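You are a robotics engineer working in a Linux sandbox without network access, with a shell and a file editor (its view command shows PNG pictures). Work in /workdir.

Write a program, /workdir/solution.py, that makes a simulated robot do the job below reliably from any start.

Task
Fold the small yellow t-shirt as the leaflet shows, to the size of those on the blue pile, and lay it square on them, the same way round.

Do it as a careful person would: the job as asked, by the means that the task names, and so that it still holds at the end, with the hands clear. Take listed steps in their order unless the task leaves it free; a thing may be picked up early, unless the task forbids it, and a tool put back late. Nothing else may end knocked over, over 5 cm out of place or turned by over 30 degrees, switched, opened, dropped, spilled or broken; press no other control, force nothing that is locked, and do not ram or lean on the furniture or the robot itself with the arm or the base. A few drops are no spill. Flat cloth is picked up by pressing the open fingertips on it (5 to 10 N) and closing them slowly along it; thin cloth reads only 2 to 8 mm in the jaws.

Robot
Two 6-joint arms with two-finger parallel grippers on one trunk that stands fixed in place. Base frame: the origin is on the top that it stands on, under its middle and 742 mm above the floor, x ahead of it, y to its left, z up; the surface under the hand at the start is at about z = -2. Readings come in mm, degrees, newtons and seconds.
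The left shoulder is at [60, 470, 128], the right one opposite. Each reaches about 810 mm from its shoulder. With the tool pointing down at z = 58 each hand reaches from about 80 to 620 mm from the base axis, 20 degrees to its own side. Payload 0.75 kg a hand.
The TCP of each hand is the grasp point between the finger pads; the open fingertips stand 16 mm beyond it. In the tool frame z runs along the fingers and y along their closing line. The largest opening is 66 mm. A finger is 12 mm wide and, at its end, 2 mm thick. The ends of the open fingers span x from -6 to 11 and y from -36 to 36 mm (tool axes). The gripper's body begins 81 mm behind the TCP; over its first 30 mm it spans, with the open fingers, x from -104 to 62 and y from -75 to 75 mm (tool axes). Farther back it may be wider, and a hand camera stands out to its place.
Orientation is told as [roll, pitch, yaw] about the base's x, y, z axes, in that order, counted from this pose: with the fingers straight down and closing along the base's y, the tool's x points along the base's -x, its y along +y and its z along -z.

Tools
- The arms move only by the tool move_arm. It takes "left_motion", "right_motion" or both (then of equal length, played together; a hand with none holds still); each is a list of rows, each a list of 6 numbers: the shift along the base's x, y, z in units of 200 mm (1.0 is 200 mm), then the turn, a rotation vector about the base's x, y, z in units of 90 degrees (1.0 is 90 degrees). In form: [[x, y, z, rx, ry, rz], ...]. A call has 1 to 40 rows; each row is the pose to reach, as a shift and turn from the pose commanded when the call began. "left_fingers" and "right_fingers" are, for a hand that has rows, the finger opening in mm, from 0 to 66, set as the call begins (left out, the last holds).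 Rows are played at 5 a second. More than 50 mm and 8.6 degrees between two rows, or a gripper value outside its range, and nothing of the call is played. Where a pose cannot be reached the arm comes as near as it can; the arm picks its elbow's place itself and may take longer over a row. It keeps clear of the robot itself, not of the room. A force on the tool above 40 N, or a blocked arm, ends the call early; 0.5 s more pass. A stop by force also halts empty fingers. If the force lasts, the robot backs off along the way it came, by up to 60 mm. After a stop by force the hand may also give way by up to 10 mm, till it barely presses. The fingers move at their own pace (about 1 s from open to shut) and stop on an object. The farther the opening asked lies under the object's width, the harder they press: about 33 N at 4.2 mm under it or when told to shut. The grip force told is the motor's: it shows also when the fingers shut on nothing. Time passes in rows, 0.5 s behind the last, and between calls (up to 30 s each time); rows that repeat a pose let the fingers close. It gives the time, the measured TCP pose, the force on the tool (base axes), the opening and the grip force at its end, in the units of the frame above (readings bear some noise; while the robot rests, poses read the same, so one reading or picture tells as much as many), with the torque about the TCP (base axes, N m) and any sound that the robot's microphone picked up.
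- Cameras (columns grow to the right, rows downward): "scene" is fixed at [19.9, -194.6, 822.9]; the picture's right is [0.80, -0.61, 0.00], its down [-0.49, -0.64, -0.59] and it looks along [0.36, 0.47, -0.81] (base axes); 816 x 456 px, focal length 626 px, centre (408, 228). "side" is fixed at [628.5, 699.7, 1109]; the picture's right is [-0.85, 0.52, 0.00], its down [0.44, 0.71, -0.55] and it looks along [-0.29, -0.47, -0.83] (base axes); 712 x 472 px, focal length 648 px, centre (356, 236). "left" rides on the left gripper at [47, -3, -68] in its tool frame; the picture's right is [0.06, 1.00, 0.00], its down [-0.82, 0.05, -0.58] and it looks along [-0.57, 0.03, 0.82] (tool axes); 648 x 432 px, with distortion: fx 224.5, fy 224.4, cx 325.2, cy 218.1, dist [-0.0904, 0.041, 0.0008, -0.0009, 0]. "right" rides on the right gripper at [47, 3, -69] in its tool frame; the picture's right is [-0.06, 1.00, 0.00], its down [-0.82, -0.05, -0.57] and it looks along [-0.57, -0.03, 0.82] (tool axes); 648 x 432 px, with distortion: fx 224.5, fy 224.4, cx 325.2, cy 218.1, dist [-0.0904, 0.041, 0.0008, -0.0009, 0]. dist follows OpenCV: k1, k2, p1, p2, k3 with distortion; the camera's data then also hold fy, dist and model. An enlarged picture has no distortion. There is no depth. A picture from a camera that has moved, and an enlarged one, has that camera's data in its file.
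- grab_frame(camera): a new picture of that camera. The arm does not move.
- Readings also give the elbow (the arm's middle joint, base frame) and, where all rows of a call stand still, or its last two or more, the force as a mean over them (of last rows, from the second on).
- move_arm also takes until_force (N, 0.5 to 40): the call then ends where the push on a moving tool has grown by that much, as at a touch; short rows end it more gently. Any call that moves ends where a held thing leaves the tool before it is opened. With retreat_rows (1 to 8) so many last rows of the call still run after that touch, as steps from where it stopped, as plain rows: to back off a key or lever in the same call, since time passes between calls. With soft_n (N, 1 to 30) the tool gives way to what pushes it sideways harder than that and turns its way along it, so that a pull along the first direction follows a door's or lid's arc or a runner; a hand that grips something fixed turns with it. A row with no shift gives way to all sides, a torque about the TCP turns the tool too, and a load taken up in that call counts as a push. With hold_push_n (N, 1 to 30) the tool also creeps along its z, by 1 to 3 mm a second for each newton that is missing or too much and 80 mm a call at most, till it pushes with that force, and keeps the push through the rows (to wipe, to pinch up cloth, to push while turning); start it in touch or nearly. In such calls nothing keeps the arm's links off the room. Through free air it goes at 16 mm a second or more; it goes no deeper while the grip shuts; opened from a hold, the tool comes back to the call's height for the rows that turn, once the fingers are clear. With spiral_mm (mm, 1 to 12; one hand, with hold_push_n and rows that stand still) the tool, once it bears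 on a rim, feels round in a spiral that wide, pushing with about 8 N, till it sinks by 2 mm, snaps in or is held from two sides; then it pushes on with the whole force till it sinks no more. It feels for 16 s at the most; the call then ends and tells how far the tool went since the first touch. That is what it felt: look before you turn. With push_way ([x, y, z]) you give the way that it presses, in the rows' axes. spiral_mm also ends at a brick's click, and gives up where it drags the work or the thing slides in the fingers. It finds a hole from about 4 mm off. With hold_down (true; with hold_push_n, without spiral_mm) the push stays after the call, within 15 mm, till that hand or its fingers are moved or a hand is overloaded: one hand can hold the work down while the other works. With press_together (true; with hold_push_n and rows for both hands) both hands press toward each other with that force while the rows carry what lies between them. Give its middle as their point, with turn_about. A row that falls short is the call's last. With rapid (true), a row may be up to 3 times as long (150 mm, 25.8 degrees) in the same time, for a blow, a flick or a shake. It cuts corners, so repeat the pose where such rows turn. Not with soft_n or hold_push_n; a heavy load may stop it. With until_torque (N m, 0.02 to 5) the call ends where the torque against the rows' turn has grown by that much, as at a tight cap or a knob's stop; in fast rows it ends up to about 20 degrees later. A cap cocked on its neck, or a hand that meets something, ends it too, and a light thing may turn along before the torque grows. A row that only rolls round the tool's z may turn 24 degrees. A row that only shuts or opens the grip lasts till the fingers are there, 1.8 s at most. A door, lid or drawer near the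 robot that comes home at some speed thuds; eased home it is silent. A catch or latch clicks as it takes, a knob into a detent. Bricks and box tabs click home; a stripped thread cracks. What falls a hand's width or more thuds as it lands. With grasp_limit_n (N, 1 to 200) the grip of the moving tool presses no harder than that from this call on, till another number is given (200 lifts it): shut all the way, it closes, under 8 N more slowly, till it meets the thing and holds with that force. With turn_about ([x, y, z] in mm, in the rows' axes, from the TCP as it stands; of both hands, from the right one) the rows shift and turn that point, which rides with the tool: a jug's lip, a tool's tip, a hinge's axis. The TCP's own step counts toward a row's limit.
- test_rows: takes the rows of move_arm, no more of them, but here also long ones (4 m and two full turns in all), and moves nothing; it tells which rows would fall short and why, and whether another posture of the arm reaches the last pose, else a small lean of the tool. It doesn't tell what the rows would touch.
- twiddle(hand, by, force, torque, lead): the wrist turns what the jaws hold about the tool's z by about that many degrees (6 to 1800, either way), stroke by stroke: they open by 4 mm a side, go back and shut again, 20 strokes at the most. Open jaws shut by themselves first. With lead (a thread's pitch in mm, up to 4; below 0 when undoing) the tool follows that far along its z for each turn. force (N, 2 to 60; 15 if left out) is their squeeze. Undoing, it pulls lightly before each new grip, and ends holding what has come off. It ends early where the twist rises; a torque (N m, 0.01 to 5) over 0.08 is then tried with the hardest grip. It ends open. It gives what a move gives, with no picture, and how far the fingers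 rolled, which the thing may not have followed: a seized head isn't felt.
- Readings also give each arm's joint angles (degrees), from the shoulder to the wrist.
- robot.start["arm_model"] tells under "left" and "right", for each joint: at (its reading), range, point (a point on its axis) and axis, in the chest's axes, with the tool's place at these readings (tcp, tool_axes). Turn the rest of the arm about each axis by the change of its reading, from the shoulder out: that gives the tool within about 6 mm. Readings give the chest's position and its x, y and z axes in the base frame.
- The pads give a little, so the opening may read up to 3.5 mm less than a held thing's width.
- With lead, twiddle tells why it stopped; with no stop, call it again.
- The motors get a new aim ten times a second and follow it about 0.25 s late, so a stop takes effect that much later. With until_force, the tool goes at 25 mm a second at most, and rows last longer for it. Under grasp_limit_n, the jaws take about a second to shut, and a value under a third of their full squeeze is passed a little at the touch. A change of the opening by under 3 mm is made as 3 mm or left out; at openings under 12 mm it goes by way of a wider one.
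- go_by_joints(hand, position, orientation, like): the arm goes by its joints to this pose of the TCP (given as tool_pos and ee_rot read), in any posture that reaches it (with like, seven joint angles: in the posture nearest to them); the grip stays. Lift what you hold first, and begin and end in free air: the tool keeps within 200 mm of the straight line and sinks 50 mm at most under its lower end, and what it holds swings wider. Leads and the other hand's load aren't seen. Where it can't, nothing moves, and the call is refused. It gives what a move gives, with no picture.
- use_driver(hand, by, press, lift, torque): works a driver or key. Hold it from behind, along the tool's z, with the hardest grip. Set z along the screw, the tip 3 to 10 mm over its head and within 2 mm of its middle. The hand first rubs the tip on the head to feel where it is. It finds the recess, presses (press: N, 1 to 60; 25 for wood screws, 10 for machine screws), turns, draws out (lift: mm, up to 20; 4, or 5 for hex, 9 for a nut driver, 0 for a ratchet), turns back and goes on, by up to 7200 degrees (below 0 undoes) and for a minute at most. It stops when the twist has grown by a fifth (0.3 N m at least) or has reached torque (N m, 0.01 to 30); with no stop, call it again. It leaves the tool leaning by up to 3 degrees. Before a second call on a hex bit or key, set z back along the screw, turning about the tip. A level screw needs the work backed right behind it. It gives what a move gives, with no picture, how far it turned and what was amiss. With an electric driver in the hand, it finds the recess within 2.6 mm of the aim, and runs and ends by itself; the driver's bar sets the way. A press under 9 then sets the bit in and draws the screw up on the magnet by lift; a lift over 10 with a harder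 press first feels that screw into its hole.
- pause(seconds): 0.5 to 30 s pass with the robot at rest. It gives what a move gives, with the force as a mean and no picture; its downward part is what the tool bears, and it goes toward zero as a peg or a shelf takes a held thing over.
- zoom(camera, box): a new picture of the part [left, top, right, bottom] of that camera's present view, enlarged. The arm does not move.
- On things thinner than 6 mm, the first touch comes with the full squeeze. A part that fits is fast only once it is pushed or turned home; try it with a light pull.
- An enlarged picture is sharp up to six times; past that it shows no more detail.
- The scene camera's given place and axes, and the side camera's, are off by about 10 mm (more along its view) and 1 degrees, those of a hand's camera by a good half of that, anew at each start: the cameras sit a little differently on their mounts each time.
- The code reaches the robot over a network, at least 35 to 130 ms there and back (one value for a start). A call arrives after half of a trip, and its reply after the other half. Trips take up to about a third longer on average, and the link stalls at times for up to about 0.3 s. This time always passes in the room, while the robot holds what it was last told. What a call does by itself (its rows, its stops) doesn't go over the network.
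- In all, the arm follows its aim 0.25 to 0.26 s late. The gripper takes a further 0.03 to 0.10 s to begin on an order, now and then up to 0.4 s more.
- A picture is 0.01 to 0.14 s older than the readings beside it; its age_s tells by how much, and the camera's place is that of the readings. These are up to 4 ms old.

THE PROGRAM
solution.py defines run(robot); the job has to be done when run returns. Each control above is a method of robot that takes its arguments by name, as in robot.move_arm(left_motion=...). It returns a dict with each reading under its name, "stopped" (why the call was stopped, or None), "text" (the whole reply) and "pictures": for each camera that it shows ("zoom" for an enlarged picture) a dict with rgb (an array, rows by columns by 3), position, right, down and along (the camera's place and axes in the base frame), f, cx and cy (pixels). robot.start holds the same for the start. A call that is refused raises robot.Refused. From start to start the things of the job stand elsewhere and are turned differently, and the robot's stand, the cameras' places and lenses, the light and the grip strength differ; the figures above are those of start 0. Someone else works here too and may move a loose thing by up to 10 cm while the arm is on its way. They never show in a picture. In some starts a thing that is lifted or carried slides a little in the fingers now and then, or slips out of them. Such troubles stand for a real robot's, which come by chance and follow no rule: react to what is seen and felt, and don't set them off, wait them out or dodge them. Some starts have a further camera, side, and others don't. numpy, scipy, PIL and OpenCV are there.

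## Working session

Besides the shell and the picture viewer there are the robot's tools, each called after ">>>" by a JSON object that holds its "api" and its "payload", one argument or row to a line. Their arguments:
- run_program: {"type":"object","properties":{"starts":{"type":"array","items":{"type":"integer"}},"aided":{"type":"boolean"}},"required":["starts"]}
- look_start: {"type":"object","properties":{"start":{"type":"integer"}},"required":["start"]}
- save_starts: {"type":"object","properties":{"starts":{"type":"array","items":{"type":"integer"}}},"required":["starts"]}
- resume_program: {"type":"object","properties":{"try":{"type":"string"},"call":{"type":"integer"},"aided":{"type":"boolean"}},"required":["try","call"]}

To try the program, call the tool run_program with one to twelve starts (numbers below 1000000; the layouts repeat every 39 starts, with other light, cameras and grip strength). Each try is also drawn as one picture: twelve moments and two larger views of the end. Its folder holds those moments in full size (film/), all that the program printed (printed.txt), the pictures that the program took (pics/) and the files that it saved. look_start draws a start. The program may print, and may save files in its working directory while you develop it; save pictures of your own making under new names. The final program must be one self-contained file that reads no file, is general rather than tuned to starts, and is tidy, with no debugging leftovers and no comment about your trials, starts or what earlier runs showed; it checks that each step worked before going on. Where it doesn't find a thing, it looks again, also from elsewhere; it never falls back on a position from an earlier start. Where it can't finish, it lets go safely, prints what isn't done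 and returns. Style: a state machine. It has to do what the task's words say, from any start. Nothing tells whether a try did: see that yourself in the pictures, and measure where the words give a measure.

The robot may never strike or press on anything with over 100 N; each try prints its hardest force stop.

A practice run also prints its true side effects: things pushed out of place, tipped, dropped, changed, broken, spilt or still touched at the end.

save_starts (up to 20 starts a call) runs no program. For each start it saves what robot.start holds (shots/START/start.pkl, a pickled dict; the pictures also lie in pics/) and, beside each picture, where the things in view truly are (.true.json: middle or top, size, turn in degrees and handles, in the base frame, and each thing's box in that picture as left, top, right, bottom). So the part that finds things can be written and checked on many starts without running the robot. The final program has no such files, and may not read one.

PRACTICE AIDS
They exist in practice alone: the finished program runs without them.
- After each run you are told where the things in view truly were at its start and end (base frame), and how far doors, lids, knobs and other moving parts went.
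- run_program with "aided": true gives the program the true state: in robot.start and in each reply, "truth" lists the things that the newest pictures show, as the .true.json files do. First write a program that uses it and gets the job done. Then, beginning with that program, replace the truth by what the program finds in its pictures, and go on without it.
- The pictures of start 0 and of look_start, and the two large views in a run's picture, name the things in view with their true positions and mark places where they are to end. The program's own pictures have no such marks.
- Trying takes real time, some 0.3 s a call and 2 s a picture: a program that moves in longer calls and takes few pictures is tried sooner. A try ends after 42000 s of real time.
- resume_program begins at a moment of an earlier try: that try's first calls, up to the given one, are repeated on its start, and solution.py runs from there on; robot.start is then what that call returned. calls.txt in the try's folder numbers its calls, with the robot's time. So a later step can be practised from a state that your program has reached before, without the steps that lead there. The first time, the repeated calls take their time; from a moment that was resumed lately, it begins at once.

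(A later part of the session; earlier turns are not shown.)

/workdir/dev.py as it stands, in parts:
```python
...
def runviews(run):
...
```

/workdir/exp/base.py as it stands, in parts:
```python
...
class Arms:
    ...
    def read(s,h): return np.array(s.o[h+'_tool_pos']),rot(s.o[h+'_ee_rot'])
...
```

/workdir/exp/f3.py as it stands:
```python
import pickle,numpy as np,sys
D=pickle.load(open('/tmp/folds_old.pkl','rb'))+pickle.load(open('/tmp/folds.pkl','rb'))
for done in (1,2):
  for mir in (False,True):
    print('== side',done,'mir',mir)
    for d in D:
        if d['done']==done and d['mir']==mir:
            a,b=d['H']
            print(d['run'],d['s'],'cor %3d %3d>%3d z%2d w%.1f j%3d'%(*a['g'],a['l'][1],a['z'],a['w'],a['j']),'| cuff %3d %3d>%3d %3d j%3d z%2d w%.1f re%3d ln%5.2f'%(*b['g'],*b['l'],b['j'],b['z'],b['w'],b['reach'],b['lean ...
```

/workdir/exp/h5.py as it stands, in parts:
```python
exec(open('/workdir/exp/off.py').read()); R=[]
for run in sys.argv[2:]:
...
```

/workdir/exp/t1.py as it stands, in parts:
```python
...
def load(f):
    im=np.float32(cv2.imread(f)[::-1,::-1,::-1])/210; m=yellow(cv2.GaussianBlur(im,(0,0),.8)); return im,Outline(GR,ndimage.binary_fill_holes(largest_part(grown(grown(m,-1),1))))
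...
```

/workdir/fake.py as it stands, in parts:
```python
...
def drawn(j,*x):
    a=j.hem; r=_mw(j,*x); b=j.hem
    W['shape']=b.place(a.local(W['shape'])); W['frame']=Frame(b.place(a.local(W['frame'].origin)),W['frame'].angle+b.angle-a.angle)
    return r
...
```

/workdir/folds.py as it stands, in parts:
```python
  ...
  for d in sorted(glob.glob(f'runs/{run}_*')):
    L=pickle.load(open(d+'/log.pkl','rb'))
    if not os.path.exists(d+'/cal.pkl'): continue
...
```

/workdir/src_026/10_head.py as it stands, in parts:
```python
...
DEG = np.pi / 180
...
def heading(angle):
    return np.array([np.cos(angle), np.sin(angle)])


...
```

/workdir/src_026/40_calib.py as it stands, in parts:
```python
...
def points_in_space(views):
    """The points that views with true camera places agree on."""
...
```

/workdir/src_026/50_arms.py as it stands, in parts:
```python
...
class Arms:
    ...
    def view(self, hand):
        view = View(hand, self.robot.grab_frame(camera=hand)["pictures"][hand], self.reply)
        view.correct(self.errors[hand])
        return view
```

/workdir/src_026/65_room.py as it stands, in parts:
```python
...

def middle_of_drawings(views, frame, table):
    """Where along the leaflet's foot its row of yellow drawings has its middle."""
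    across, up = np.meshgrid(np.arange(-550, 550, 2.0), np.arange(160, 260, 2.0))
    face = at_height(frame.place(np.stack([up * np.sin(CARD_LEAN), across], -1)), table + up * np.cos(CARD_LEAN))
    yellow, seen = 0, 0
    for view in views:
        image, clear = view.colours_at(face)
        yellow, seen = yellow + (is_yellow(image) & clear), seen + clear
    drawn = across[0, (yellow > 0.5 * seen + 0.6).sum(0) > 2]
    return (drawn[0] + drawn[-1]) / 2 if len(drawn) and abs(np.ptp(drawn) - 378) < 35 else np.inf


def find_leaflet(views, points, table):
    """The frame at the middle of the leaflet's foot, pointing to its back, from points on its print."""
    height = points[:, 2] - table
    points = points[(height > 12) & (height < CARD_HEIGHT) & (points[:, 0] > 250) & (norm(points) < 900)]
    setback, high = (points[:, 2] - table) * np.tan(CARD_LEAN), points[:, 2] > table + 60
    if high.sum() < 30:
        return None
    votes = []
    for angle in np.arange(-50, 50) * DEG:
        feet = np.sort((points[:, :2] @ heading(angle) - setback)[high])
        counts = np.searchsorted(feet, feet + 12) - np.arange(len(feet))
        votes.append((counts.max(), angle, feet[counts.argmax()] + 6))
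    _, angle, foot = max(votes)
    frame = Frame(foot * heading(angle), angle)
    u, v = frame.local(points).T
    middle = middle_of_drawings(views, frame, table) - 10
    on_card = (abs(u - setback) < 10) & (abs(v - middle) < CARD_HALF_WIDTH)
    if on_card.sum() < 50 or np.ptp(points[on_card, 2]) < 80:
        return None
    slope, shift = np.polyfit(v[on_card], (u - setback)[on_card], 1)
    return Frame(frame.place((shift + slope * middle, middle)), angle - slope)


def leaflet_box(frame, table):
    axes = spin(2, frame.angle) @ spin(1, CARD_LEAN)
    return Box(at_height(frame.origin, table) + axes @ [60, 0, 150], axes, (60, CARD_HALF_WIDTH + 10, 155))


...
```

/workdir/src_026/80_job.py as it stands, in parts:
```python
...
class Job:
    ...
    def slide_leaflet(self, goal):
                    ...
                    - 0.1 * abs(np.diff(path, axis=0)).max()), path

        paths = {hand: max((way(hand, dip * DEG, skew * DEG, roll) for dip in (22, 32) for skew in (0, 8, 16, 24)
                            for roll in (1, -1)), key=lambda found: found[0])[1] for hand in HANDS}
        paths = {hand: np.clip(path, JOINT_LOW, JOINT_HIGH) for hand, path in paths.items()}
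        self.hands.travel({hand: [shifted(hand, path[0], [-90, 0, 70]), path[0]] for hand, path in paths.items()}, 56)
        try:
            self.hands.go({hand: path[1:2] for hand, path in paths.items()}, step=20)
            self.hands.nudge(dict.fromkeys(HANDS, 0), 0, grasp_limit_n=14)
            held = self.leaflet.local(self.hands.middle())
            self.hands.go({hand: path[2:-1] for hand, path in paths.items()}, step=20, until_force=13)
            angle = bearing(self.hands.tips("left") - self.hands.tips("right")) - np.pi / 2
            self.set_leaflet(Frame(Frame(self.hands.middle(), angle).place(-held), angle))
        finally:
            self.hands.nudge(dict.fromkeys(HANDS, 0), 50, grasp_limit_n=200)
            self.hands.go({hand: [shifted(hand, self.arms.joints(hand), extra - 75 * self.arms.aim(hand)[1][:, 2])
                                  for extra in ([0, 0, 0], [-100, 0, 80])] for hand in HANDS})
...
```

```bash
cd /workdir && sed -i "s|^D=pickle.load(open('/tmp/folds_old.pkl','rb'))+|D=|" exp/f3.py && python3 exp/f3.py | cut -c1-150
```

```text
== side 1 mir False
025 1485 cor  16 146> 59 z12 w2.3 j -1 | cuff 311 184>322  19 j  0 z15 w2.7 re431 ln-0.03 [-15   0] [90 92 91 96 98]
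025 1486 cor  22 139> 67 z19 w2.4 j  2 | cuff 326 199>341  14 j-13 z17 w2.4 re408 ln 0.00 [-26  -4] [74 79 83 85 95]
025 1489 cor  19 150> 62 z18 w2.9 j  0 | cuff 288 200>295  22 j 14 z17 w4.6 re437 ln 0.06 [-13  -3] [81 83 84 86 95]
025 1489 cor  33 146> 61 z19 w2.6 j -1 | cuff 320 171>326  32 j 12 z16 w4.1 re438 ln-0.01 [-12   0] [85 86 85 85 93]
025 1492 cor  13 152> 65 z19 w2.2 j -2 | cuff 323 190>333  27 j  1 z15 w4.0 re404 ln-0.01 [-21  -6] [78 80 81 86 86]
025 1493 cor  13 135> 49 z14 w2.3 j  2 | cuff 300 196>321  11 j  3 z13 w4.1 re401 ln-0.01 [-10  -2] [75 77 79 90 95]
025 1493 cor  21 142> 58 z20 w2.3 j  4 | cuff 316 187>336  31 j  4 z16 w4.1 re549 ln-0.30 [-17  -6] [55 63 68 79 86]
025 1495 cor  25 144> 62 z16 w4.3 j  0 | cuff 336 205>349  12 j-14 z15 w4.0 re413 ln 0.17 [-24  -5] [64 70 69 77 81]
025 1495 cor  21 146> 54 z22 w2.3 j  3 | cuff 326 209>346  24 j  2 z17 w4.3 re437 ln 0.31 [-20  -6] [74 81 83 88 94]
025 1504 cor  12 150> 64 z14 w2.2 j  0 | cuff 323 192>332  12 j  0 z12 w3.2 re401 ln-0.02 [-24 -10] [73 72 77 79 82]
025 1504 cor   8 153> 58 z15 w2.2 j  0 | cuff 308 197>321   7 j  0 z13 w2.6 re405 ln 0.02 [-11   0] [ 92  91  95 101 103]
025 1520 cor   8 145> 59 z16 w3.2 j  1 | cuff 331 197>345   1 j  1 z14 w2.9 re400 ln 0.08 [-23  -2] [74 74 70 73 74]
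025 1520 cor  17 148> 60 z18 w2.5 j  1 | cuff 329 177>340  35 j  0 z12 w4.3 re414 ln-0.03 [-17  -7] [86 89 91 93 95]
026 1521 cor  23 149> 68 z20 w2.4 j  0 | cuff 338 206>346  14 j 14 z16 w3.6 re429 ln 0.26 [-18  -2] [85 90 94 93 92]
026 1521 cor  24 150> 68 z20 w2.8 j -2 | cuff 336 173>343  34 j-16 z14 w3.2 re452 ln 0.08 [-16   0] [89 89 88 87 86]
026 1524 cor  20 156> 62 z21 w2.2 j -2 | cuff 339 189>345  23 j -1 z14 w3.7 re425 ln 0.02 [-11 -11] [94 89 85 83 81]
026 1528 cor  22 145> 70 z22 w2.3 j  0 | cuff 328 201>337  66 j-45 z23 w4.7 re427 ln-0.15 [-17  -2] [86 87 82 87 95]
026 1529 cor  19 142> 61 z17 w2.9 j  0 | cuff 324 220>335 -19 j  0 z16 w2.2 re410 ln 0.28 [-10   0] [82 83 86 88 91]
026 1536 cor  10 131> 62 z15 w2.4 j  2 | cuff 332 184>348  20 j  1 z14 w3.0 re514 ln-0.27 [-11  -1] [86 86 84 85 87]
026 1548 cor  13 142> 55 z12 w2.6 j  3 | cuff 307 206>332  -8 j  4 z16 w2.6 re429 ln 0.28 [-24  -6] [66 68 70 74 78]
026 1552 cor  14 148> 67 z18 w2.7 j  0 | cuff 321 183>330  28 j  0 z13 w3.5 re468 ln 0.26 [-12   1] [88 86 85 84 87]
026 1552 cor  27 134> 63 z17 w2.0 j -2 | cuff 328 191>331  33 j 12 z13 w3.3 re460 ln 0.14 [-4 -8] [91 84 75 72 71]
== side 1 mir True
025 1484 cor  41 135> 63 z15 w2.8 j-14 | cuff 334 226>345   8 j  0 z18 w2.0 re489 ln 0.11 [-3 -6] [89 85 85 84 84]
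025 1484 cor  35 143> 63 z18 w4.5 j-31 | cuff 313 221>315  -4 j -2 z14 w2.2 re478 ln 0.09 [-9 -6] [82 65 65 74 92]
025 1499 cor  30 144> 66 z17 w3.6 j  0 | cuff 350 197>361  36 j 15 z11 w2.9 re649 ln-0.32 [-13 -23] [83 82 79 77 77]
025 1499 cor  28 137> 65 z16 w2.1 j  2 | cuff 303 200>319  34 j 17 z11 w3.1 re629 ln-0.32 [-8 -7] [81 82 84 86 92]
025 1516 cor  20 142> 56 z15 w2.3 j  1 | cuff 322 191>336  14 j  1 z17 w3.1 re544 ln 0.21 [-17   0] [73 76 78 83 87]
025 1516 cor  26 144> 58 z17 w2.3 j -1 | cuff 319 181>325  24 j-17 z20 w2.7 re543 ln 0.15 [-15  -1] [74 75 73 77 79]
026 1523 cor  29 130> 56 z14 w2.7 j-13 | cuff 328 216>343  11 j  1 z17 w3.4 re496 ln-0.04 [-10  -5] [85 85 85 88 92]
026 1523 cor  35 151> 50 z14 w3.4 j-29 | cuff 325 229>336   0 j  0 z16 w3.4 re478 ln-0.01 [-18  -6] [81 85 84 90 98]
026 1530 cor  23 139> 57 z12 w3.2 j  2 | cuff 335 197>352  41 j 17 z11 w3.1 re608 ln-0.31 [-12 -14] [81 87 89 92 98]
026 1530 cor  40 140> 66 z17 w2.9 j  3 | cuff 315 221>336  41 j 18 z17 w3.1 re590 ln-0.31 [-12 -13] [ 74  87  94  97 116]
026 1530 cor  22 137> 61 z13 w2.3 j  4 | cuff 322 204>339  37 j 18 z18 w2.2 re613 ln-0.32 [-8  0] [ 97 104 110 115 117]
026 1550 cor  15 140> 56 z15 w3.0 j-43 | cuff 322 181>336  35 j  1 z18 w2.4 re528 ln-0.03 [-8 -7] [ 63  80  96 101 107]
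026 1550 cor  16 136> 47 z14 w2.1 j-12 | cuff 271 181>290  14 j  3 z15 w3.0 re506 ln 0.07 [-8  0] [76 77 77 79 86]
026 1555 cor  32 136> 66 z15 w2.4 j  0 | cuff 342 153>351  50 j  0 z16 w3.3 re580 ln-0.28 [ -5 -13] [87 90 91 94 98]
026 1558 cor  16 142> 64 z16 w4.5 j  0 | cuff 288 190>298  29 j 30 z12 w3.6 re648 ln-0.32 [-18 -15] [74 72 69 78 89]
026 1558 cor  22 143> 67 z16 w2.4 j  0 | cuff 283 186>293  37 j 29 z12 w3.3 re642 ln-0.32 [-12 -14] [ 69  76  77  81 102]
== side 2 mir False
025 1485 cor  21 148> 54 z14 w2.3 j -1 | cuff 306 196>313  51 j-61 z20 w4.7 re714 ln-0.53 [-17  -2] [81 80 78 86 72]
025 1486 cor  27 157> 70 z17 w4.2 j -3 | cuff 331 200>335  54 j-47 z20 w3.1 re683 ln-0.51 [-17 -12] [91 87 82 77 76]
025 1489 cor  11 137>263 z12 w3.2 j-30 | cuff 416 -44>443 -105 j 10 z46 w2.9 re450 ln-0.23 [-89 108] [210 171 132  95  63]
025 1489 cor  22 144> 58 z20 w3.2 j  0 | cuff 330 149>340  83 j-60 z27 w5.8 re716 ln-0.62 [-28   0] [ 68  73  88 162  79]
025 1492 cor  17 152> 72 z19 w2.2 j  0 | cuff 308 240>315  52 j-47 z21 w2.9 re700 ln-0.49 [-22 -12] [99 98 94 95 93]
025 1493 cor  33 154> 56 z22 w2.3 j -3 | cuff 316 233>313  34 j-49 z17 w3.8 re700 ln-0.53 [-14 -20] [74 78 78 75 72]
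025 1493 cor  48 162>100 z16 w2.3 j -6 | cuff 352 178>347  41 j-36 z14 w2.9 re642 ln-0.32 [-15   0] [120  97  86  77  63]
025 1495 cor  28 168> 76 z19 w2.6 j -3 | cuff 324 237>322  50 j-64 z19 w2.6 re725 ln-0.53 [-18  -5] [106  96  91  89  89]
025 1495 cor  34 157> 80 z16 w3.0 j -4 | cuff 320 240>312  33 j-66 z17 w3.0 re735 ln-0.56 [-11  -7] [97 97 93 88 88]
025 1504 cor  23 156> 75 z17 w2.2 j -2 | cuff 316 247>319  43 j-62 z15 w2.6 re724 ln-0.54 [-16 -12] [102  98  93  89  87]
025 1504 cor  15 148> 53 z13 w2.6 j -1 | cuff 294 241>295  21 j-77 z11 w2.6 re744 ln-0.58 [ -9 -16] [92 90 83 78 74]
025 1520 cor  11 150> 74 z17 w2.9 j  0 | cuff 306 243>316  55 j-74 z17 w3.2 re741 ln-0.57 [-12 -12] [100  98  96  98 101]
025 1520 cor  18 144> 61 z16 w4.0 j -1 | cuff 311 212>315  44 j-61 z18 w2.9 re727 ln-0.61 [-12 -12] [83 79 79 79 77]
026 1521 cor  22 153> 52 z16 w2.4 j  0 | cuff 333 150>339  86 j-75 z23 w3.6 re734 ln-0.66 [-26   3] [ 80  82  84 153  94]
026 1521 cor  47 144> 59 z18 w2.4 j -2 | cuff 354 134>360  80 j-62 z21 w2.4 re722 ln-0.61 [-10   9] [ 96  96  95 170 107]
026 1524 cor  12 142> 48 z18 w2.6 j  0 | cuff 305 235>318  42 j-73 z25 w3.7 re741 ln-0.56 [-16  -9] [75 73 75 79 83]
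026 1528 cor  25 140> 55 z19 w3.9 j  0 | cuff 319 174>329  68 j-60 z24 w4.7 re712 ln-0.62 [-15   2] [ 79  78  86 116  90]
026 1529 cor  21 149> 67 z15 w2.2 j -1 | cuff 317 182>323  63 j-61 z25 w2.9 re714 ln-0.63 [-13  -2] [ 94  91  83 119  80]
026 1536 cor  24 163> 47 z11 w3.6 j-75 | cuff 325 181>335  -5 j  0 z14 w3.6 re202 ln-0.20 [-13  -5] [49 62 66 70 71]
026 1548 cor  23 151> 81 z16 w3.5 j -1 | cuff 296 228>300  61 j-46 z24 w3.2 re719 ln-0.51 [ -8 -10] [104 102  97  94  94]
026 1552 cor  19 144> 58 z18 w2.2 j  0 | cuff 320 181>330  65 j-60 z19 w2.7 re717 ln-0.62 [-19  -3] [ 78  79  79 113  78]
026 1552 cor  27 143> 53 z19 w2.3 j  1 | cuff 330 180>345  88 j-72 z20 w3.6 re721 ln-0.55 [-13  -5] [79 85 87 90 94]
== side 2 mir True
025 1484 cor  58 163> 43 z15 w3.9 j-32 | cuff 352 233>357 -29 j -1 z17 w2.5 re360 ln-0.00 [ -6 -15] [63 64 71 72 75]
025 1484 cor  39 153> 63 z18 w3.1 j-29 | cuff 334 231>346  -8 j  0 z14 w3.6 re339 ln-0.27 [-17  -1] [74 81 84 89 93]
025 1499 cor  40 153> 57 z19 w2.3 j 16 | cuff 332 231>346 -16 j  1 z13 w1.7 re365 ln-0.01 [-11 -14] [87 84 84 83 89]
025 1499 cor  37 156> 58 z17 w2.5 j-31 | cuff 331 227>332 -32 j -1 z14 w1.9 re366 ln-0.02 [-10  -8] [79 82 80 80 82]
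025 1516 cor  36 152> 72 z22 w3.5 j-47 | cuff 297 231>300 -29 j -1 z14 w2.7 re270 ln-0.31 [ -1 -19] [79 74 78 77 76]
025 1516 cor  45 150> 77 z19 w2.3 j 59 | cuff 297 227>304  -9 j  0 z17 w3.5 re256 ln-0.55 [-7 43] [111 105 100  96  96]
026 1523 cor  57 157> 58 z24 w2.3 j-31 | cuff 355 231>357 -15 j -1 z16 w4.2 re369 ln-0.03 [-12 -14] [95 87 80 80 81]
026 1523 cor  43 159> 57 z16 w2.7 j-31 | cuff 338 235>341 -32 j -1 z15 w3.4 re339 ln 0.00 [-12 -11] [87 80 79 79 78]
026 1530 cor  60 146> 53 z14 w3.4 j-46 | cuff 337 214>339 -30 j -1 z16 w4.0 re308 ln-0.31 [  0 -15] [71 61 66 63 63]
026 1530 cor  55 159> 54 z16 w3.1 j-65 | cuff 332 198>320 -66 j -4 z14 w2.5 re247 ln-0.29 [-2 17] [88 74 66 57 52]
026 1530 cor  39 157> 31 z 9 w2.2 j-64 | cuff 341 175>336 -45 j -4 z16 w3.1 re302 ln-0.30 [ -8 -13] [82 60 45 41 45]
026 1550 cor  56 152> 70 z16 w2.1 j 27 | cuff 279 180>279 -21 j -2 z15 w3.3 re343 ln-0.30 [-11  -6] [97 86 65 58 61]
026 1550 cor  33 160> 58 z22 w3.3 j-46 | cuff 318 220>322 -23 j -1 z18 w2.4 re342 ln-0.28 [-9 -6] [83 71 74 78 82]
026 1555 cor  48 146> 63 z16 w2.7 j-47 | cuff 294 219>294 -27 j -2 z14 w3.3 re265 ln-0.30 [ 11 -13] [63 57 70 72 77]
026 1558 cor  24 156> 68 z17 w2.1 j-28 | cuff 306 233>321  54 j  1 z17 w4.2 re316 ln-0.29 [ -8 -16] [ 93 104 108 113 119]
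026 1558 cor  24 163> 79 z23 w3.0 j-31 | cuff 323 241>324 -50 j -1 z16 w1.8 re402 ln 0.10 [-15  13] [64 74 78 80 82]
```

```bash
cd /workdir && for s in 1536 1552; do grep -B16 "TROUBLE fold_hem" runs/026_start$s/notes.txt | grep -v pic | cut -c1-230; grep "^places" runs/026_start$s/notes.txt | tail -1 | cut -c200-420; done; echo; grep "^places" runs/026_start1524/notes.txt | cut -c300-420; sed -n '/BLOCK laid.*finish/,$p' runs/026_start1524/notes.txt | grep -v pic | cut -c1-200 | head -50; sed -n 20,62p runs/026_start1524/notes.txt | grep -v pic | cut -c1-170
```

```text
#311 454.7s/4505 rows 10 l:[ 51 133  37] F[-0.4  0.   0.9] w35.4/0 r:[345  88  39] F[1.3 0.9 0.4] w35.4/0 
#312 456.1s/4521 rows 4 l:[ 55 122   4] F[-0.8  1.3 14.7] w35.7/0 r:[356  94  12] F[-1.1 -2.8 12.4] w36.0/1 
#313 458.0s/4547 rows 5 l:[ 42 146   4] F[ 2.2 -4.1  4.7] w35.7/0 r:[352 109   9] F[ 3.4  2.1 10.8] w35.4/0 
#314 459.0s/4558 rows 2 l:[ 38 152  65] F[-0.3 -1.  -1.1] w35.4/0 r:[342 102  43] F[ 0.4 -0.2 -1.9] w35.4/0 
NOTE slide [407  -1] -202 to [391  22] -202
#315 461.9s/4563 rows 11 l:[234 232 358] F[-0.1  0.  -2.9] w65.4/0 r:[ 228 -156  359] F[1.7 3.  3.1] w65.4/0 
#318 463.5s/4568 rows 3 l:[315 464 366] F[2.5 1.  2.9] w65.4/0 r:[ 308 -374  369] F[ 2.4 -0.2  2. ] w65.4/0 
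#321 465.3s/4571 rows 4 l:[174 253 361] F[ 0.8 -3.   2.2] w65.4/0 r:[ 164 -169  369] F[-1.6 -2.7 -4.2] w65.4/0 
  truth own [[391, 96, 10], [393, 10, 12], [50, 133, 8], [65, 183, 16]] neck [10.0, 185.0, -2.0] open 0.44 top 33.0 {}
NOTE side [ 1 -1] [69 71 72 73 74 75 76] [-59 -58 -70 -72 -74 -77 -77] [ -2 433] neck -8.0
TROUBLE fold_hem the arms can do it in none of the ways ['  File "solution.py", line 1975, in fold_hem', '    ~~~~~~~~~~~~~~^^^^^^^^^^^^^^^^^^^^^^^^^^^^^^', '    paths, moves = first_possible(lambda moves: self.plan_fold(moves, wa
7494926740462233), 'right': np.float64(-3.9667420682252725)} pile [ 268.2 -184.2] -30 [216.2 177.8   4.8   5.6  28.6] leaflet (array([470.6, 237.9]), -5)
#174 231.8s/2407 rows 5 l:[161 259 365] F[-0.1  1.7 -2.1] w66.0/0 r:[ 171 -155  369] F[-0.2 -3.2 -4.4] w65.7/0 
  truth own [[418, 255, 6], [434, 218, 10], [149, 58, 11], [169, 46, 17]] neck [54.0, 44.0, -1.0] open 0.51 top 39.0 {}
NOTE side [ 1 -1] [81 83 82 82 83 84 85] [-83 -82 -81 -84 -83 -84 -87] [ -4 429] neck None
#177 235.4s/2414 rows 7 l:[334 265  40] F[ 0.1 -0.5  0.6] w36.0/0 r:[ 74 133  38] F[0.2 1.5 0.8] w35.7/0 
#178 236.9s/2437 rows 4 l:[336 265   2] F[ 0.  -0.5  7.6] w36.0/0 r:[ 77 140   7] F[ 0.5  1.2 11.5] w35.8/0 
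#179 239.9s/2512 rows 12 l:[306 301   2] F[ 2.2 -2.7  3.5] w36.0/0 r:[ 23 250  16] F[ 0.1 -6.1  2.2] w35.7/0 
#180 240.9s/2530 rows 2 l:[301 304  65] F[-0.7 -0.7 -1. ] w36.0/0 r:[ 21 249  48] F[-0.1 -1.  -1.2] w35.7/0 
NOTE slide [433 234] -153 to [390 240] -173
#181 243.1s/2532 rows 8 l:[232 233 360] F[-0.4  0.2 -1.7] w66.0/0 r:[ 232 -141  366] F[1.2 3.2 3.6] w65.7/0 
  truth own [[382, 268, 7], [387, 229, 10], [67, 157, 11], [79, 138, 17]] neck [-25.0, 173.0, -1.0] open 0.5 top 38.0 {}
NOTE side [ 1 -1] [78 81 83 84 82 83 83] [-84 -80 -79 -83 -83 -82 -91] [ -5 430] neck -14.0
TROUBLE fold_hem the arms can do it in none of the ways ['  File "solution.py", line 1975, in fold_hem', '    ~~~~~~~~~~~~~~^^^^^^^^^^^^^^^^^^^^^^^^^^^^^^', '    paths, moves = first_possible(lambda moves: self.plan_fold(moves, wa
59912360018751), 'right': np.float64(-3.9240141640866852)} pile [ 165.3 -152.5] -7 [216.4 177.5   4.4   5.7  30.8] leaflet (array([483.5, 103.6]), -9)

  6.7  33.8] leaflet (array([454.9, 226.2]), -6)
6   6.7  33.8] leaflet (array([515. , 226.2]), 0)
6   6.7  33.8] leaflet (array([519.2, 233. ]), -1)
BLOCK laid [ 0 -6] 1.2 [213 177   2   3] collar -18 [ 314 -135   18] [ 318 -133   14] [ 319 -136   11] [41] finish
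#214 300.6s/3440 rows 4 l:[191 196 296] F[-1.1  2.4 -2. ] w65.8/0 r:[ 202 -193  300] F[1.2 3.1 2.2] w65.6/0 
#217 302.0s/3442 rows 3 l:[192 181 200] F[ 0.4 -2.2  1.1] w65.8/0 r:[ 201 -189  202] F[0.9 2.3 2. ] w65.6/0 
#220 303.2s/3445 rows 3 l:[222 182 298] F[-1.3  2.9 -2.7] w65.8/0 r:[ 230 -189  301] F[-1.9 -3.1 -3.1] w65.6/0 
#223 305.2s/3449 rows 2 l:[229 237 373] F[-0.5 -0.4 -2.6] w65.8/0 r:[ 237 -243  376] F[-0.3  0.1 -1.1] w65.6/0 
#226 306.8s/3452 rows 4 l:[289 217 326] F[ 2.9 -2.9  3.4] w65.8/0 r:[ 295 -225  328] F[2.3 2.2 2.8] w65.6/0 
#229 309.1s/3455 rows 8 l:[182 221 329] F[ 1.8 -2.7  3.1] w65.8/0 r:[ 191 -228  332] F[1.6 2.  2.4] w65.6/0 
#232 314.7s/3462 rows 16 l:[565 491 135] F[-4.2 -2.   0.1] w55.7/0 r:[547 -39 130] F[-3.7 -2.1  0.2] w55.4/0 
#233 316.2s/3464 rows 5 l:[576 409  84] F[ 3.2  0.8 -0.6] w55.7/0 r:[564  42  80] F[-4.9 -3.   0.3] w55.4/0 
#234 318.8s/3466 rows 1 l:[576 408  84] F[0.8 1.1 1. ] w10.8/12 r:[566  44  81] F[ 0.8 -0.8  3.6] w11.9/11 
#235 322.7s/3471 rows 8 l:[534 401  85] F[3.9 1.  2.2] w8.1/15 r:[493  35  79] F[5.5 0.4 4.9] w10.3/12 
#236 324.0s/3473 rows 1 l:[533 401  84] F[ 3.2  1.2 -0.6] w50.4/0 r:[486  38  75] F[0.6 0.9 0.1] w50.4/0 
#237 325.6s/3496 rows 5 l:[442 468 198] F[ 3.3  3.  -0.2] w50.4/0 r:[370 -19 191] F[2.5 3.  0.3] w50.4/0 
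#238 328.1s/3498 rows 10 l:[287 410 261] F[ 3.4 -0.2  2.8] w66.0/0 r:[ 288 -418  262] F[1.6 0.2 0.9] w66.0/0 
#239 329.5s/3499 rows 4 l:[195 197 297] F[-0.9  2.6 -3.5] w66.0/0 r:[ 203 -199  302] F[-0.6 -2.8 -1.9] w66.0/0 
#242 330.8s/3502 rows 3 l:[195 181 201] F[ 1.3 -2.5  1.3] w66.0/0 r:[ 201 -187  202] F[0.4 1.7 0.7] w66.0/0 
#245 332.3s/3504 rows 3 l:[225 182 299] F[-2.3  3.1 -3.5] w66.0/0 r:[ 230 -187  302] F[-2.1 -2.3 -3.5] w66.0/0 
#248 334.2s/3508 rows 2 l:[233 235 374] F[-0.1  0.2 -1.6] w66.0/0 r:[ 237 -242  376] F[ 0.2  0.9 -2.6] w66.0/0 
#251 335.7s/3511 rows 4 l:[290 217 328] F[ 1.3 -3.4  2.7] w66.0/0 r:[ 296 -226  328] F[1.7 2.7 3.1] w66.0/0 
#254 338.0s/3515 rows 8 l:[184 220 329] F[ 1.8 -3.   2.6] w66.0/0 r:[ 191 -227  331] F[1.  1.7 2.1] w66.0/0 
TROUBLE finish the leaflet is not back in its place 
#257 340.9s/3520 rows 1 l:[182 222 328] F[ 1.8 -2.4  1.3] w29.9/0 r:[ 189 -227  330] F[1.8 3.1 0.4] w29.9/0 
#258 342.0s/3521 rows 3 l:[180 228 397] F[-1.8  2.6 -4.4] w29.9/0 r:[ 186 -231  400] F[-1.4 -2.2 -4.2] w29.9/0 
#259 343.5s/3522 rows 4 l:[193 194 304] F[-0.1 -0.6  1.6] w66.0/0 r:[ 200 -197  306] F[0.6 0.3 1.3] w66.0/0 
#262 344.8s/3525 rows 3 l:[196 181 201] F[ 1.6 -2.3  1.3] w66.0/0 r:[ 201 -188  201] F[1.3 3.  1.1] w66.0/0 
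#265 346.2s/3527 rows 3 l:[225 183 299] F[-1.9  2.8 -3.9] w66.0/0 r:[ 230 -188  301] F[-2.2 -3.  -2.6] w66.0/0 
#268 348.1s/3531 rows 2 l:[231 236 374] F[-0.1 -0.9 -2.4] w66.0/0 r:[ 237 -241  375] F[-0.1 -0.5 -2.6] w66.0/0 
#271 349.6s/3534 rows 4 l:[290 217 326] F[ 3.2 -2.7  2.9] w66.0/0 r:[ 296 -225  328] F[2.4 2.5 2.4] w66.0/0 
#274 352.0s/3538 rows 8 l:[183 221 329] F[ 1.8 -2.9  2.2] w66.0/0 r:[ 191 -227  330] F[1.2 2.7 2.5] w66.0/0 
TROUBLE finish the leaflet is not found 
#277 354.9s/3543 rows 1 l:[183 221 329] F[ 0.9 -2.6  2.9] w29.9/0 r:[ 190 -228  330] F[ 0.5  0.7 -0.6] w29.9/0 
#278 356.1s/3544 rows 3 l:[179 228 398] F[-1.   2.9 -4.2] w29.9/0 r:[ 187 -232  399] F[-2.2 -1.5 -3.6] w29.9/0 
#279 357.4s/3545 rows 4 l:[193 193 304] F[ 1.1 -0.7  2. ] w66.0/0 r:[ 201 -198  308] F[0.5 0.2 0.9] w66.0/0 
#282 358.7s/3547 rows 3 l:[195 181 200] F[ 0.4 -3.1  0.8] w66.0/0 r:[ 201 -188  203] F[1.4 3.1 0.9] w66.0/0 
#285 360.0s/3550 rows 3 l:[225 182 298] F[-3.   2.9 -2.6] w66.0/0 r:[ 230 -188  301] F[-1.  -2.4 -1.5] w66.0/0 
#288 361.9s/3553 rows 2 l:[232 236 372] F[-1.1  0.  -2.2] w66.0/0 r:[ 237 -241  376] F[-1.   0.2 -1.8] w66.0/0 
#291 363.4s/3556 rows 4 l:[290 217 328] F[ 2.  -1.8  3.1] w66.0/0 r:[ 296 -225  328] F[2.5 3.2 2.5] w66.0/0 
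#294 365.8s/3559 rows 8 l:[184 221 329] F[ 2.3 -1.9  3.1] w66.0/0 r:[ 191 -227  331] F[1.  2.5 2.5] w66.0/0 
#297 371.4s/3566 rows 16 l:[544 489 133] F[-4.7 -2.9  0.2] w56.1/0 r:[502 -41 126] F[-3.9 -2.2  0.3] w56.1/0 
#298 372.9s/3568 rows 5 l:[536 402  76] F[ 5.5  2.3 -1.8] w56.1/0 r:[488  40  79] F[-4.2 -2.8  0.5] w56.1/0 
#299 376.4s/3571 rows 1 l:[535 402  79] F[ 2.2  1.4 -0.8] w4.2/13 r:[490  42  79] F[ 1.5 -0.1  0. ] w2.9/13 
#300 377.8s/3573 rows 4 l:[533 401  78] F[ 4.3  2.4 -0.2] w4.0/12 r:[489  41  79] F[7.6 4.7 5.8] w2.9/13 
#301 379.1s/3574 rows 1 l:[532 401  78] F[ 4.4  1.1 -1.4] w49.5/0 r:[486  40  71] F[ 1.4  1.  -0.4] w50.4/0 
#302 380.7s/3576 rows 5 l:[451 468 193] F[3.7 1.7 0.1] w49.5/0 r:[402 -22 181] F[3.1 2.3 0.2] w50.4/0 
#303 383.0s/3578 rows 9 l:[288 410 261] F[2.6 0.8 2.6] w65.6/0 r:[ 290 -419  262] F[1.6 1.6 2.2] w66.0/0 
#304 384.4s/3579 rows 4 l:[196 196 297] F[-1.4  2.8 -2.7] w65.6/0 r:[ 201 -201  300] F[-0.9 -2.  -1.9] w66.0/0 
#307 385.8s/3581 rows 3 l:[197 179 199] F[ 1.8 -3.4  1.9] w65.6/0 r:[ 199 -188  199] F[0.8 2.8 1.8] w66.0/0 
#310 387.1s/3584 rows 3 l:[225 182 298] F[-2.1  1.9 -3.8] w65.6/0 r:[ 228 -187  299] F[-2.1 -2.2 -2.7] w66.0/0 
#313 388.9s/3587 rows 2 l:[232 234 372] F[-0.5  0.7 -2.5] w65.6/0 r:[ 237 -240  375] F[-0.7 -0.5 -1.4] w66.0/0 
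#316 390.5s/3590 rows 4 l:[292 216 327] F[ 1.9 -2.   2.3] w65.6/0 r:[ 296 -223  327] F[1.8 3.2 2.7] w66.0/0 
#22 13.6s/32 rows 3 l:[228 189 300] F[-2.3  2.4 -1.1] w66.0/0 r:[ 229 -190  300] F[-0.8 -2.6 -2.4] w66.0/0 
#25 22.5s/77 rows 3 l:[287 409 262] F[ 2.9 -1.5  3.3] w66.0/0 r:[ 299 -161  340] F[-2.1 -2.4 -2.5] w66.0/0 
NOTE pile [ 314 -131   13] [ 317 -132   14] [ 319 -136   11] [216 176   6   6]
#27 25.1s/84 rows 7 l:[310 244  47] F[ 0.1 -0.6  0.6] w29.9/0 r:[ 131 -217   44] F[ 0.4 -0.2  0.7] w29.9/0 
#28 26.5s/85 rows 4 l:[310 244   7] F[ 0.1 -0.4  1.5] w29.9/0 r:[ 129 -217    5] F[0.4 0.6 1.6] w29.9/0 
#29 27.2s/85 rows 1 l:[310 244   4] F[ 1.  -0.4  1.7] w29.9/0 r:[ 129 -217    3] F[0.5 0.  1.4] w29.9/0 
#30 28.0s/86 rows 1 l:[310 244   2] F[-0.5 -0.3  1.7] w29.9/0 r:[ 129 -216    0] F[0.7 0.5 1.8] w29.9/0 
#31 28.8s/87 rows 1 l:[311 243  -1] F[ 0.7 -0.8  1.4] w29.9/0 r:[ 128 -217   -2] F[0.8 0.9 1.8] w29.9/0 
#32 29.5s/87 rows 1 l:[310 244  -3] F[ 0.9 -0.7  0.7] w29.9/0 r:[ 129 -216   -4] F[0.4 0.9 1.5] w29.9/0 
#33 30.3s/88 rows 1 l:[310 244  -4] F[-2.8  2.9 18. ] w29.9/0 r:[ 128 -217   -6] F[0.7 0.6 1.5] w29.9/0 
#34 31.0s/89 rows 1 r:[ 128 -217   -7] F[-0.3 -3.9 12.2] w29.9/0 
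#35 32.0s/90 rows 2 l:[305 246  57] F[-0.6 -0.6 -1.3] w29.9/0 r:[ 127 -221   59] F[-0.4  0.2 -1.8] w29.9/0 
places {'rope': (array([252., 212.]), 150, np.float64(1.9)), 'spread': (array([48., 68.]), 20, np.float64(20.4)), 'flat': (array([384., 248.]), 195, np.float64(7.7))} lev
places {'rope': (array([252., 212.]), 150, np.float64(1.9)), 'spread': (array([168., 284.]), -15, np.float64(4.1)), 'flat': (array([456., 164.]), 185, np.float64(1.7))} l
#36 40.1s/105 rows 14 l:[543 487 131] F[-5.  -2.  -0.2] w56.1/0 r:[460 -38 123] F[-1.8 -0.8  0.3] w56.1/0 
#37 41.6s/106 rows 5 l:[533 400  77] F[ 5.   1.8 -1.5] w56.1/0 r:[485  39  74] F[-2.5 -3.2  1.2] w56.1/0 
#38 45.1s/110 rows 1 l:[532 400  78] F[3.  2.1 0.3] w4.2/14 r:[486  40  75] F[-3.1 -2.4  3.4] w13.9/13 
#39 48.9s/115 rows 8 l:[570 409  89] F[-4.3  1.9 -1.7] w4.0/13 r:[565  48  77] F[-7.  -5.8  3.3] w13.6/13 
#40 50.3s/116 rows 1 l:[572 407  92] F[-3.6 -1.1 -0.4] w50.4/0 r:[567  47  74] F[-5.7 -3.6  0.4] w49.5/0 
#41 51.8s/118 rows 5 l:[486 476 191] F[ 4.3  1.3 -1.1] w50.4/0 r:[461 -12 177] F[ 3.7  2.  -0.2] w49.5/0 
#42 54.4s/120 rows 9 l:[288 409 261] F[ 3.3 -0.4  2.1] w66.0/0 r:[ 290 -417  256] F[2.  0.4 0.9] w65.6/0 
#43 55.7s/121 rows 4 l:[195 194 297] F[-0.3  3.4 -1.6] w66.0/0 r:[ 205 -196  297] F[-1.4 -1.5 -2.4] w65.6/0 
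#46 57.0s/124 rows 3 l:[197 179 200] F[ 0.9 -3.3  1.5] w66.0/0 r:[ 204 -184  196] F[2.4 2.3 1.4] w65.6/0 
#49 58.3s/126 rows 3 l:[225 180 299] F[-2.8  2.8 -3.3] w66.0/0 r:[ 232 -184  294] F[-1.9 -2.3 -1.9] w65.6/0 
#52 60.2s/130 rows 2 l:[234 234 372] F[ 0.8  1.2 -1.8] w66.0/0 r:[ 239 -237  369] F[-0.1 -1.7 -2.3] w65.6/0 
#55 61.7s/133 rows 4 l:[292 214 326] F[ 2.9 -2.   2.6] w66.0/0 r:[ 297 -221  321] F[2.3 1.8 3.7] w65.6/0 
#58 64.0s/137 rows 8 l:[185 219 329] F[ 1.3 -2.3  2.3] w66.0/0 r:[ 194 -223  325] F[2.6 3.2 1.9] w65.6/0 
```

```bash
cd /workdir && cat > /tmp/q7.py <<'E'
exec(open('/workdir/exp/off.py').read())
import inspect
src=open('src/65_room.py').read(); a=src.index('def middle_of_drawings'); b=src.index('def leaflet_box')
s=src[a:b].replace("    return (drawn[0]","    print('   drawn',drawn[[0,-1]] if len(drawn) else None,np.ptp(drawn) if len(drawn) else 0,end=' ')\n    return (drawn[0]").replace("    if on_card.sum() < 50","    print('votes',max(votes)[0],round(angle/DEG),round(foot),'high',high.sum(),'on',on_card.sum(),end=' ')\n    if on_card.sum() < 50")
exec(s)
for d in sorted(glob.glob('runs/02[456]_*')):
    L=pickle.load(open(d+'/log.pkl','rb')); 
    if not any('grasp_limit_n' in kw for _,kw,_ in L): continue
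    V=runviews(d)[0]; pat=''.join('p' if nm=='grab_frame' else 'm' for nm,_,_ in L)
    import re
    for m in re.finditer('(mpp){3,}',pat):
        ns=[k+1 for k in range(*m.span()) if pat[k]=='p']
        if ns[0]<5 or V[ns[2]].position[2]>330: continue
        tr=[t for n in ns for t in L[n-1][2].get('truth',[]) if 'leaflet' in t['name']]
        for k in (6,12):
            if len(ns)<k: continue
            vs=[V[n] for n in ns[:k]]; print(d[5:],ns[0],k,end=' ')
            f=find_leaflet(vs,points_in_space(vs),-4.); print(f and (f.origin.round(),round(f.angle/DEG)),tr and (np.round(np.array(tr[0]['centre'][:2])-100*heading((tr[0]['yaw']+90)*DEG)),tr[0]['yaw']+90))
E
timeout 550 python3 /tmp/q7.py
```

```text
024_start1444 42 6    drawn [-186.  180.] 366.0 votes 112 -1 515 high 163 on 282 (array([513., -22.]), -1) []
024_start1444 412 6    drawn [-186.  180.] 366.0 votes 135 -1 516 high 174 on 309 (array([513., -22.]), 0) []
024_start1444 428 6    drawn [-134.  228.] 362.0 votes 167 -7 476 high 206 on 311 (array([476., -21.]), -7) (array([464., -22.]), -6.0)
024_start1448 43 6    drawn [ -6. 362.] 368.0 votes 209 -1 514 high 218 on 274 (array([515., 159.]), -1) (array([505., 163.]), 0.0)
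024_start1448 43 12    drawn [ -6. 360.] 366.0 votes 364 -1 513 high 396 on 512 (array([513., 158.]), 0) (array([505., 163.]), 0.0)
024_start1448 427 6    drawn [ -6. 360.] 366.0 votes 212 -1 513 high 223 on 290 (array([514., 158.]), -1) (array([505., 163.]), 0.0)
024_start1448 443 6    drawn [ 78. 440.] 362.0 votes 155 -14 364 high 174 on 215 (array([413., 154.]), -14) (array([405., 160.]), -13.0)
024_start1463 46 6    drawn [-28. 332.] 360.0 votes 169 0 512 high 184 on 264 (array([510., 142.]), 0) (array([511., 152.]), -1.0)
024_start1463 369 6    drawn [-16. 348.] 364.0 votes 183 -1 510 high 201 on 275 (array([511., 147.]), -1) (array([511., 152.]), -1.0)
024_start1463 385 6    drawn [ 52. 414.] 362.0 votes 174 -12 354 high 210 on 240 (array([391., 145.]), -12) (array([391., 151.]), -12.0)
024_start1467 41 6    drawn [-150.  218.] 368.0 votes 171 -1 494 high 181 on 347 (array([493.,  15.]), -1) (array([496.,  17.]), -1.0)
024_start1467 408 6    drawn [-72. 296.] 368.0 votes 249 -12 370 high 264 on 316 (array([384.,  23.]), -12) (array([383.,  20.]), -11.0)
025_start1485 46 6    drawn [ 68. 430.] 362.0 votes 74 -1 507 high 94 on 93 (array([510., 230.]), -1) (array([513., 233.]), -1.0)
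025_start1485 440 6    drawn [100. 462.] 362.0 votes 78 -6 430 high 83 on 112 (array([457., 225.]), -6) (array([459., 227.]), -6.0)
025_start1486 44 6    drawn [-130.  238.] 368.0 votes 156 -1 517 high 183 on 278 (array([514.,  35.]), -1) []
025_start1486 328 6    drawn [-116.  250.] 366.0 votes 160 -2 515 high 171 on 282 (array([514.,  39.]), -1) []
025_start1486 344 6    drawn [-72. 292.] 364.0 votes 249 -11 395 high 256 on 353 (array([405.,  23.]), -11) (array([398.,  25.]), -12.0)
025_start1489 41 6    drawn [-58. 312.] 370.0 votes 155 -3 482 high 169 on 271 (array([483.,  92.]), -2) (array([477.,  94.]), -2.0)
025_start1489 41 12    drawn [-58. 312.] 370.0 votes 384 -3 482 high 422 on 630 (array([484.,  92.]), -2) (array([477.,  94.]), -2.0)
025_start1489 471 6    drawn [-12. 352.] 364.0 votes 212 -13 331 high 227 on 248 (array([360.,  81.]), -13) (array([350.,  88.]), -12.0)
025_start1492 42 6    drawn [  0. 376.] 376.0 votes 201 -1 505 high 223 on 269 (array([505., 169.]), 0) (array([495., 165.]), 1.0)
025_start1492 423 6    drawn [-172.  198.] 370.0 votes 181 21 433 high 203 on 283 (array([401., 157.]), 21) (array([394., 157.]), 21.0)
025_start1493 45 6    drawn [-338.   26.] 364.0 votes 159 8 528 high 191 on 296 (array([545., -91.]), 8) []
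025_start1504 43 6    drawn [-56. 310.] 366.0 votes 126 -9 534 high 152 on 244 (array([543.,  32.]), -9) []
025_start1504 394 6    drawn [ 24. 386.] 362.0 votes 143 -21 441 high 163 on 227 (array([481.,  24.]), -21) (array([474.,  27.]), -22.0)
025_start1512 42 6    drawn [-396.  -26.] 370.0 votes 125 10 508 high 152 on 268 (array([ 536., -130.]), 10) []
025_start1512 418 6    drawn [-404.  -74.] 330.0 votes 85 18 391 high 99 on 0 None (array([ 456., -134.]), 22.0)
025_start1512 418 12    drawn [-478. -106.] 372.0 votes 287 22 378 high 315 on 475 (array([ 462., -139.]), 22) (array([ 456., -134.]), 22.0)
025_start1520 45 6    drawn [-24. 348.] 372.0 votes 156 -2 513 high 168 on 218 (array([516., 134.]), -2) (array([506., 132.]), -1.0)
025_start1520 407 6    drawn [-14. 360.] 374.0 votes 175 -3 513 high 204 on 221 (array([518., 136.]), -3) (array([506., 132.]), -1.0)
025_start1520 423 6    drawn [  2. 368.] 366.0 votes 190 -7 405 high 212 on 252 (array([422., 124.]), -7) (array([413., 127.]), -7.0)
026_start1524 44 6    drawn [ 38. 380.] 342.0 votes 41 2 520 high 94 on 0 None (array([512., 228.]), 0.0)
026_start1524 44 12    drawn [ 66. 438.] 372.0 votes 143 -1 516 high 306 on 211 (array([519., 233.]), -1) (array([512., 228.]), 0.0)
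026_start1524 215 6    drawn [278. 446.] 168.0 votes 46 -20 287 high 210 on 0 None (array([515., 230.]), -1.0)
026_start1524 215 12    drawn [ 56. 416.] 360.0 votes 161 0 518 high 836 on 247 (array([518., 226.]), 0) (array([515., 230.]), -1.0)
026_start1524 240 6    drawn [378. 502.] 124.0 votes 60 -42 269 high 256 on 0 None (array([457., 229.]), -6.0)
026_start1524 240 12    drawn [  8. 408.] 400.0 votes 158 -35 307 high 836 on 229 (array([366., -14.]), -35) (array([457., 229.]), -6.0)
026_start1524 260 6    drawn [350. 442.] 92.0 votes 73 -37 302 high 257 on 0 None (array([457., 229.]), -6.0)
026_start1524 260 12    drawn [ 12. 430.] 418.0 votes 202 -36 307 high 869 on 0 None (array([457., 229.]), -6.0)
026_start1524 280 6    drawn [358. 462.] 104.0 votes 64 -38 300 high 239 on 0 None (array([457., 229.]), -6.0)
026_start1524 280 12    drawn [104. 464.] 360.0 votes 198 -6 434 high 923 on 353 (array([459., 227.]), -6) (array([457., 229.]), -6.0)
026_start1524 305 6    drawn [342. 440.] 98.0 votes 72 -37 300 high 265 on 0 None (array([459., 230.]), -7.0)
026_start1524 305 12    drawn [ 12. 446.] 434.0 votes 213 -37 303 high 890 on 0 None (array([459., 230.]), -7.0)
026_start1528 42 6    drawn [-68. 296.] 364.0 votes 203 -2 481 high 223 on 339 (array([482.,  87.]), -2) (array([475.,  95.]), -2.0)
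026_start1528 42 12    drawn [-58. 312.] 370.0 votes 432 -3 481 high 487 on 708 (array([483.,  92.]), -3) (array([475.,  95.]), -2.0)
026_start1528 613 6    drawn [ -2. 368.] 370.0 votes 268 -13 333 high 288 on 321 (array([363.,  94.]), -13) (array([351.,  99.]), -12.0)
026_start1536 44 6    drawn [106. 470.] 364.0 votes 126 -5 449 high 152 on 171 (array([470., 238.]), -5) (array([460., 245.]), -4.0)
026_start1536 599 6    drawn [ 68. 438.] 370.0 votes 141 0 445 high 152 on 173 (array([444., 243.]), 0) (array([433., 248.]), 0.0)
026_start1548 45 6    drawn [-134.  226.] 360.0 votes 126 1 515 high 142 on 243 (array([513.,  45.]), 1) (array([511.,  54.]), 1.0)
026_start1548 249 6    drawn [-112.  256.] 368.0 votes 138 -1 517 high 195 on 260 (array([515.,  53.]), 0) (array([511.,  54.]), 1.0)
026_start1548 265 6    drawn [-194.  176.] 370.0 votes 197 10 431 high 248 on 321 (array([425.,  56.]), 10) (array([422.,  55.]), 11.0)
```

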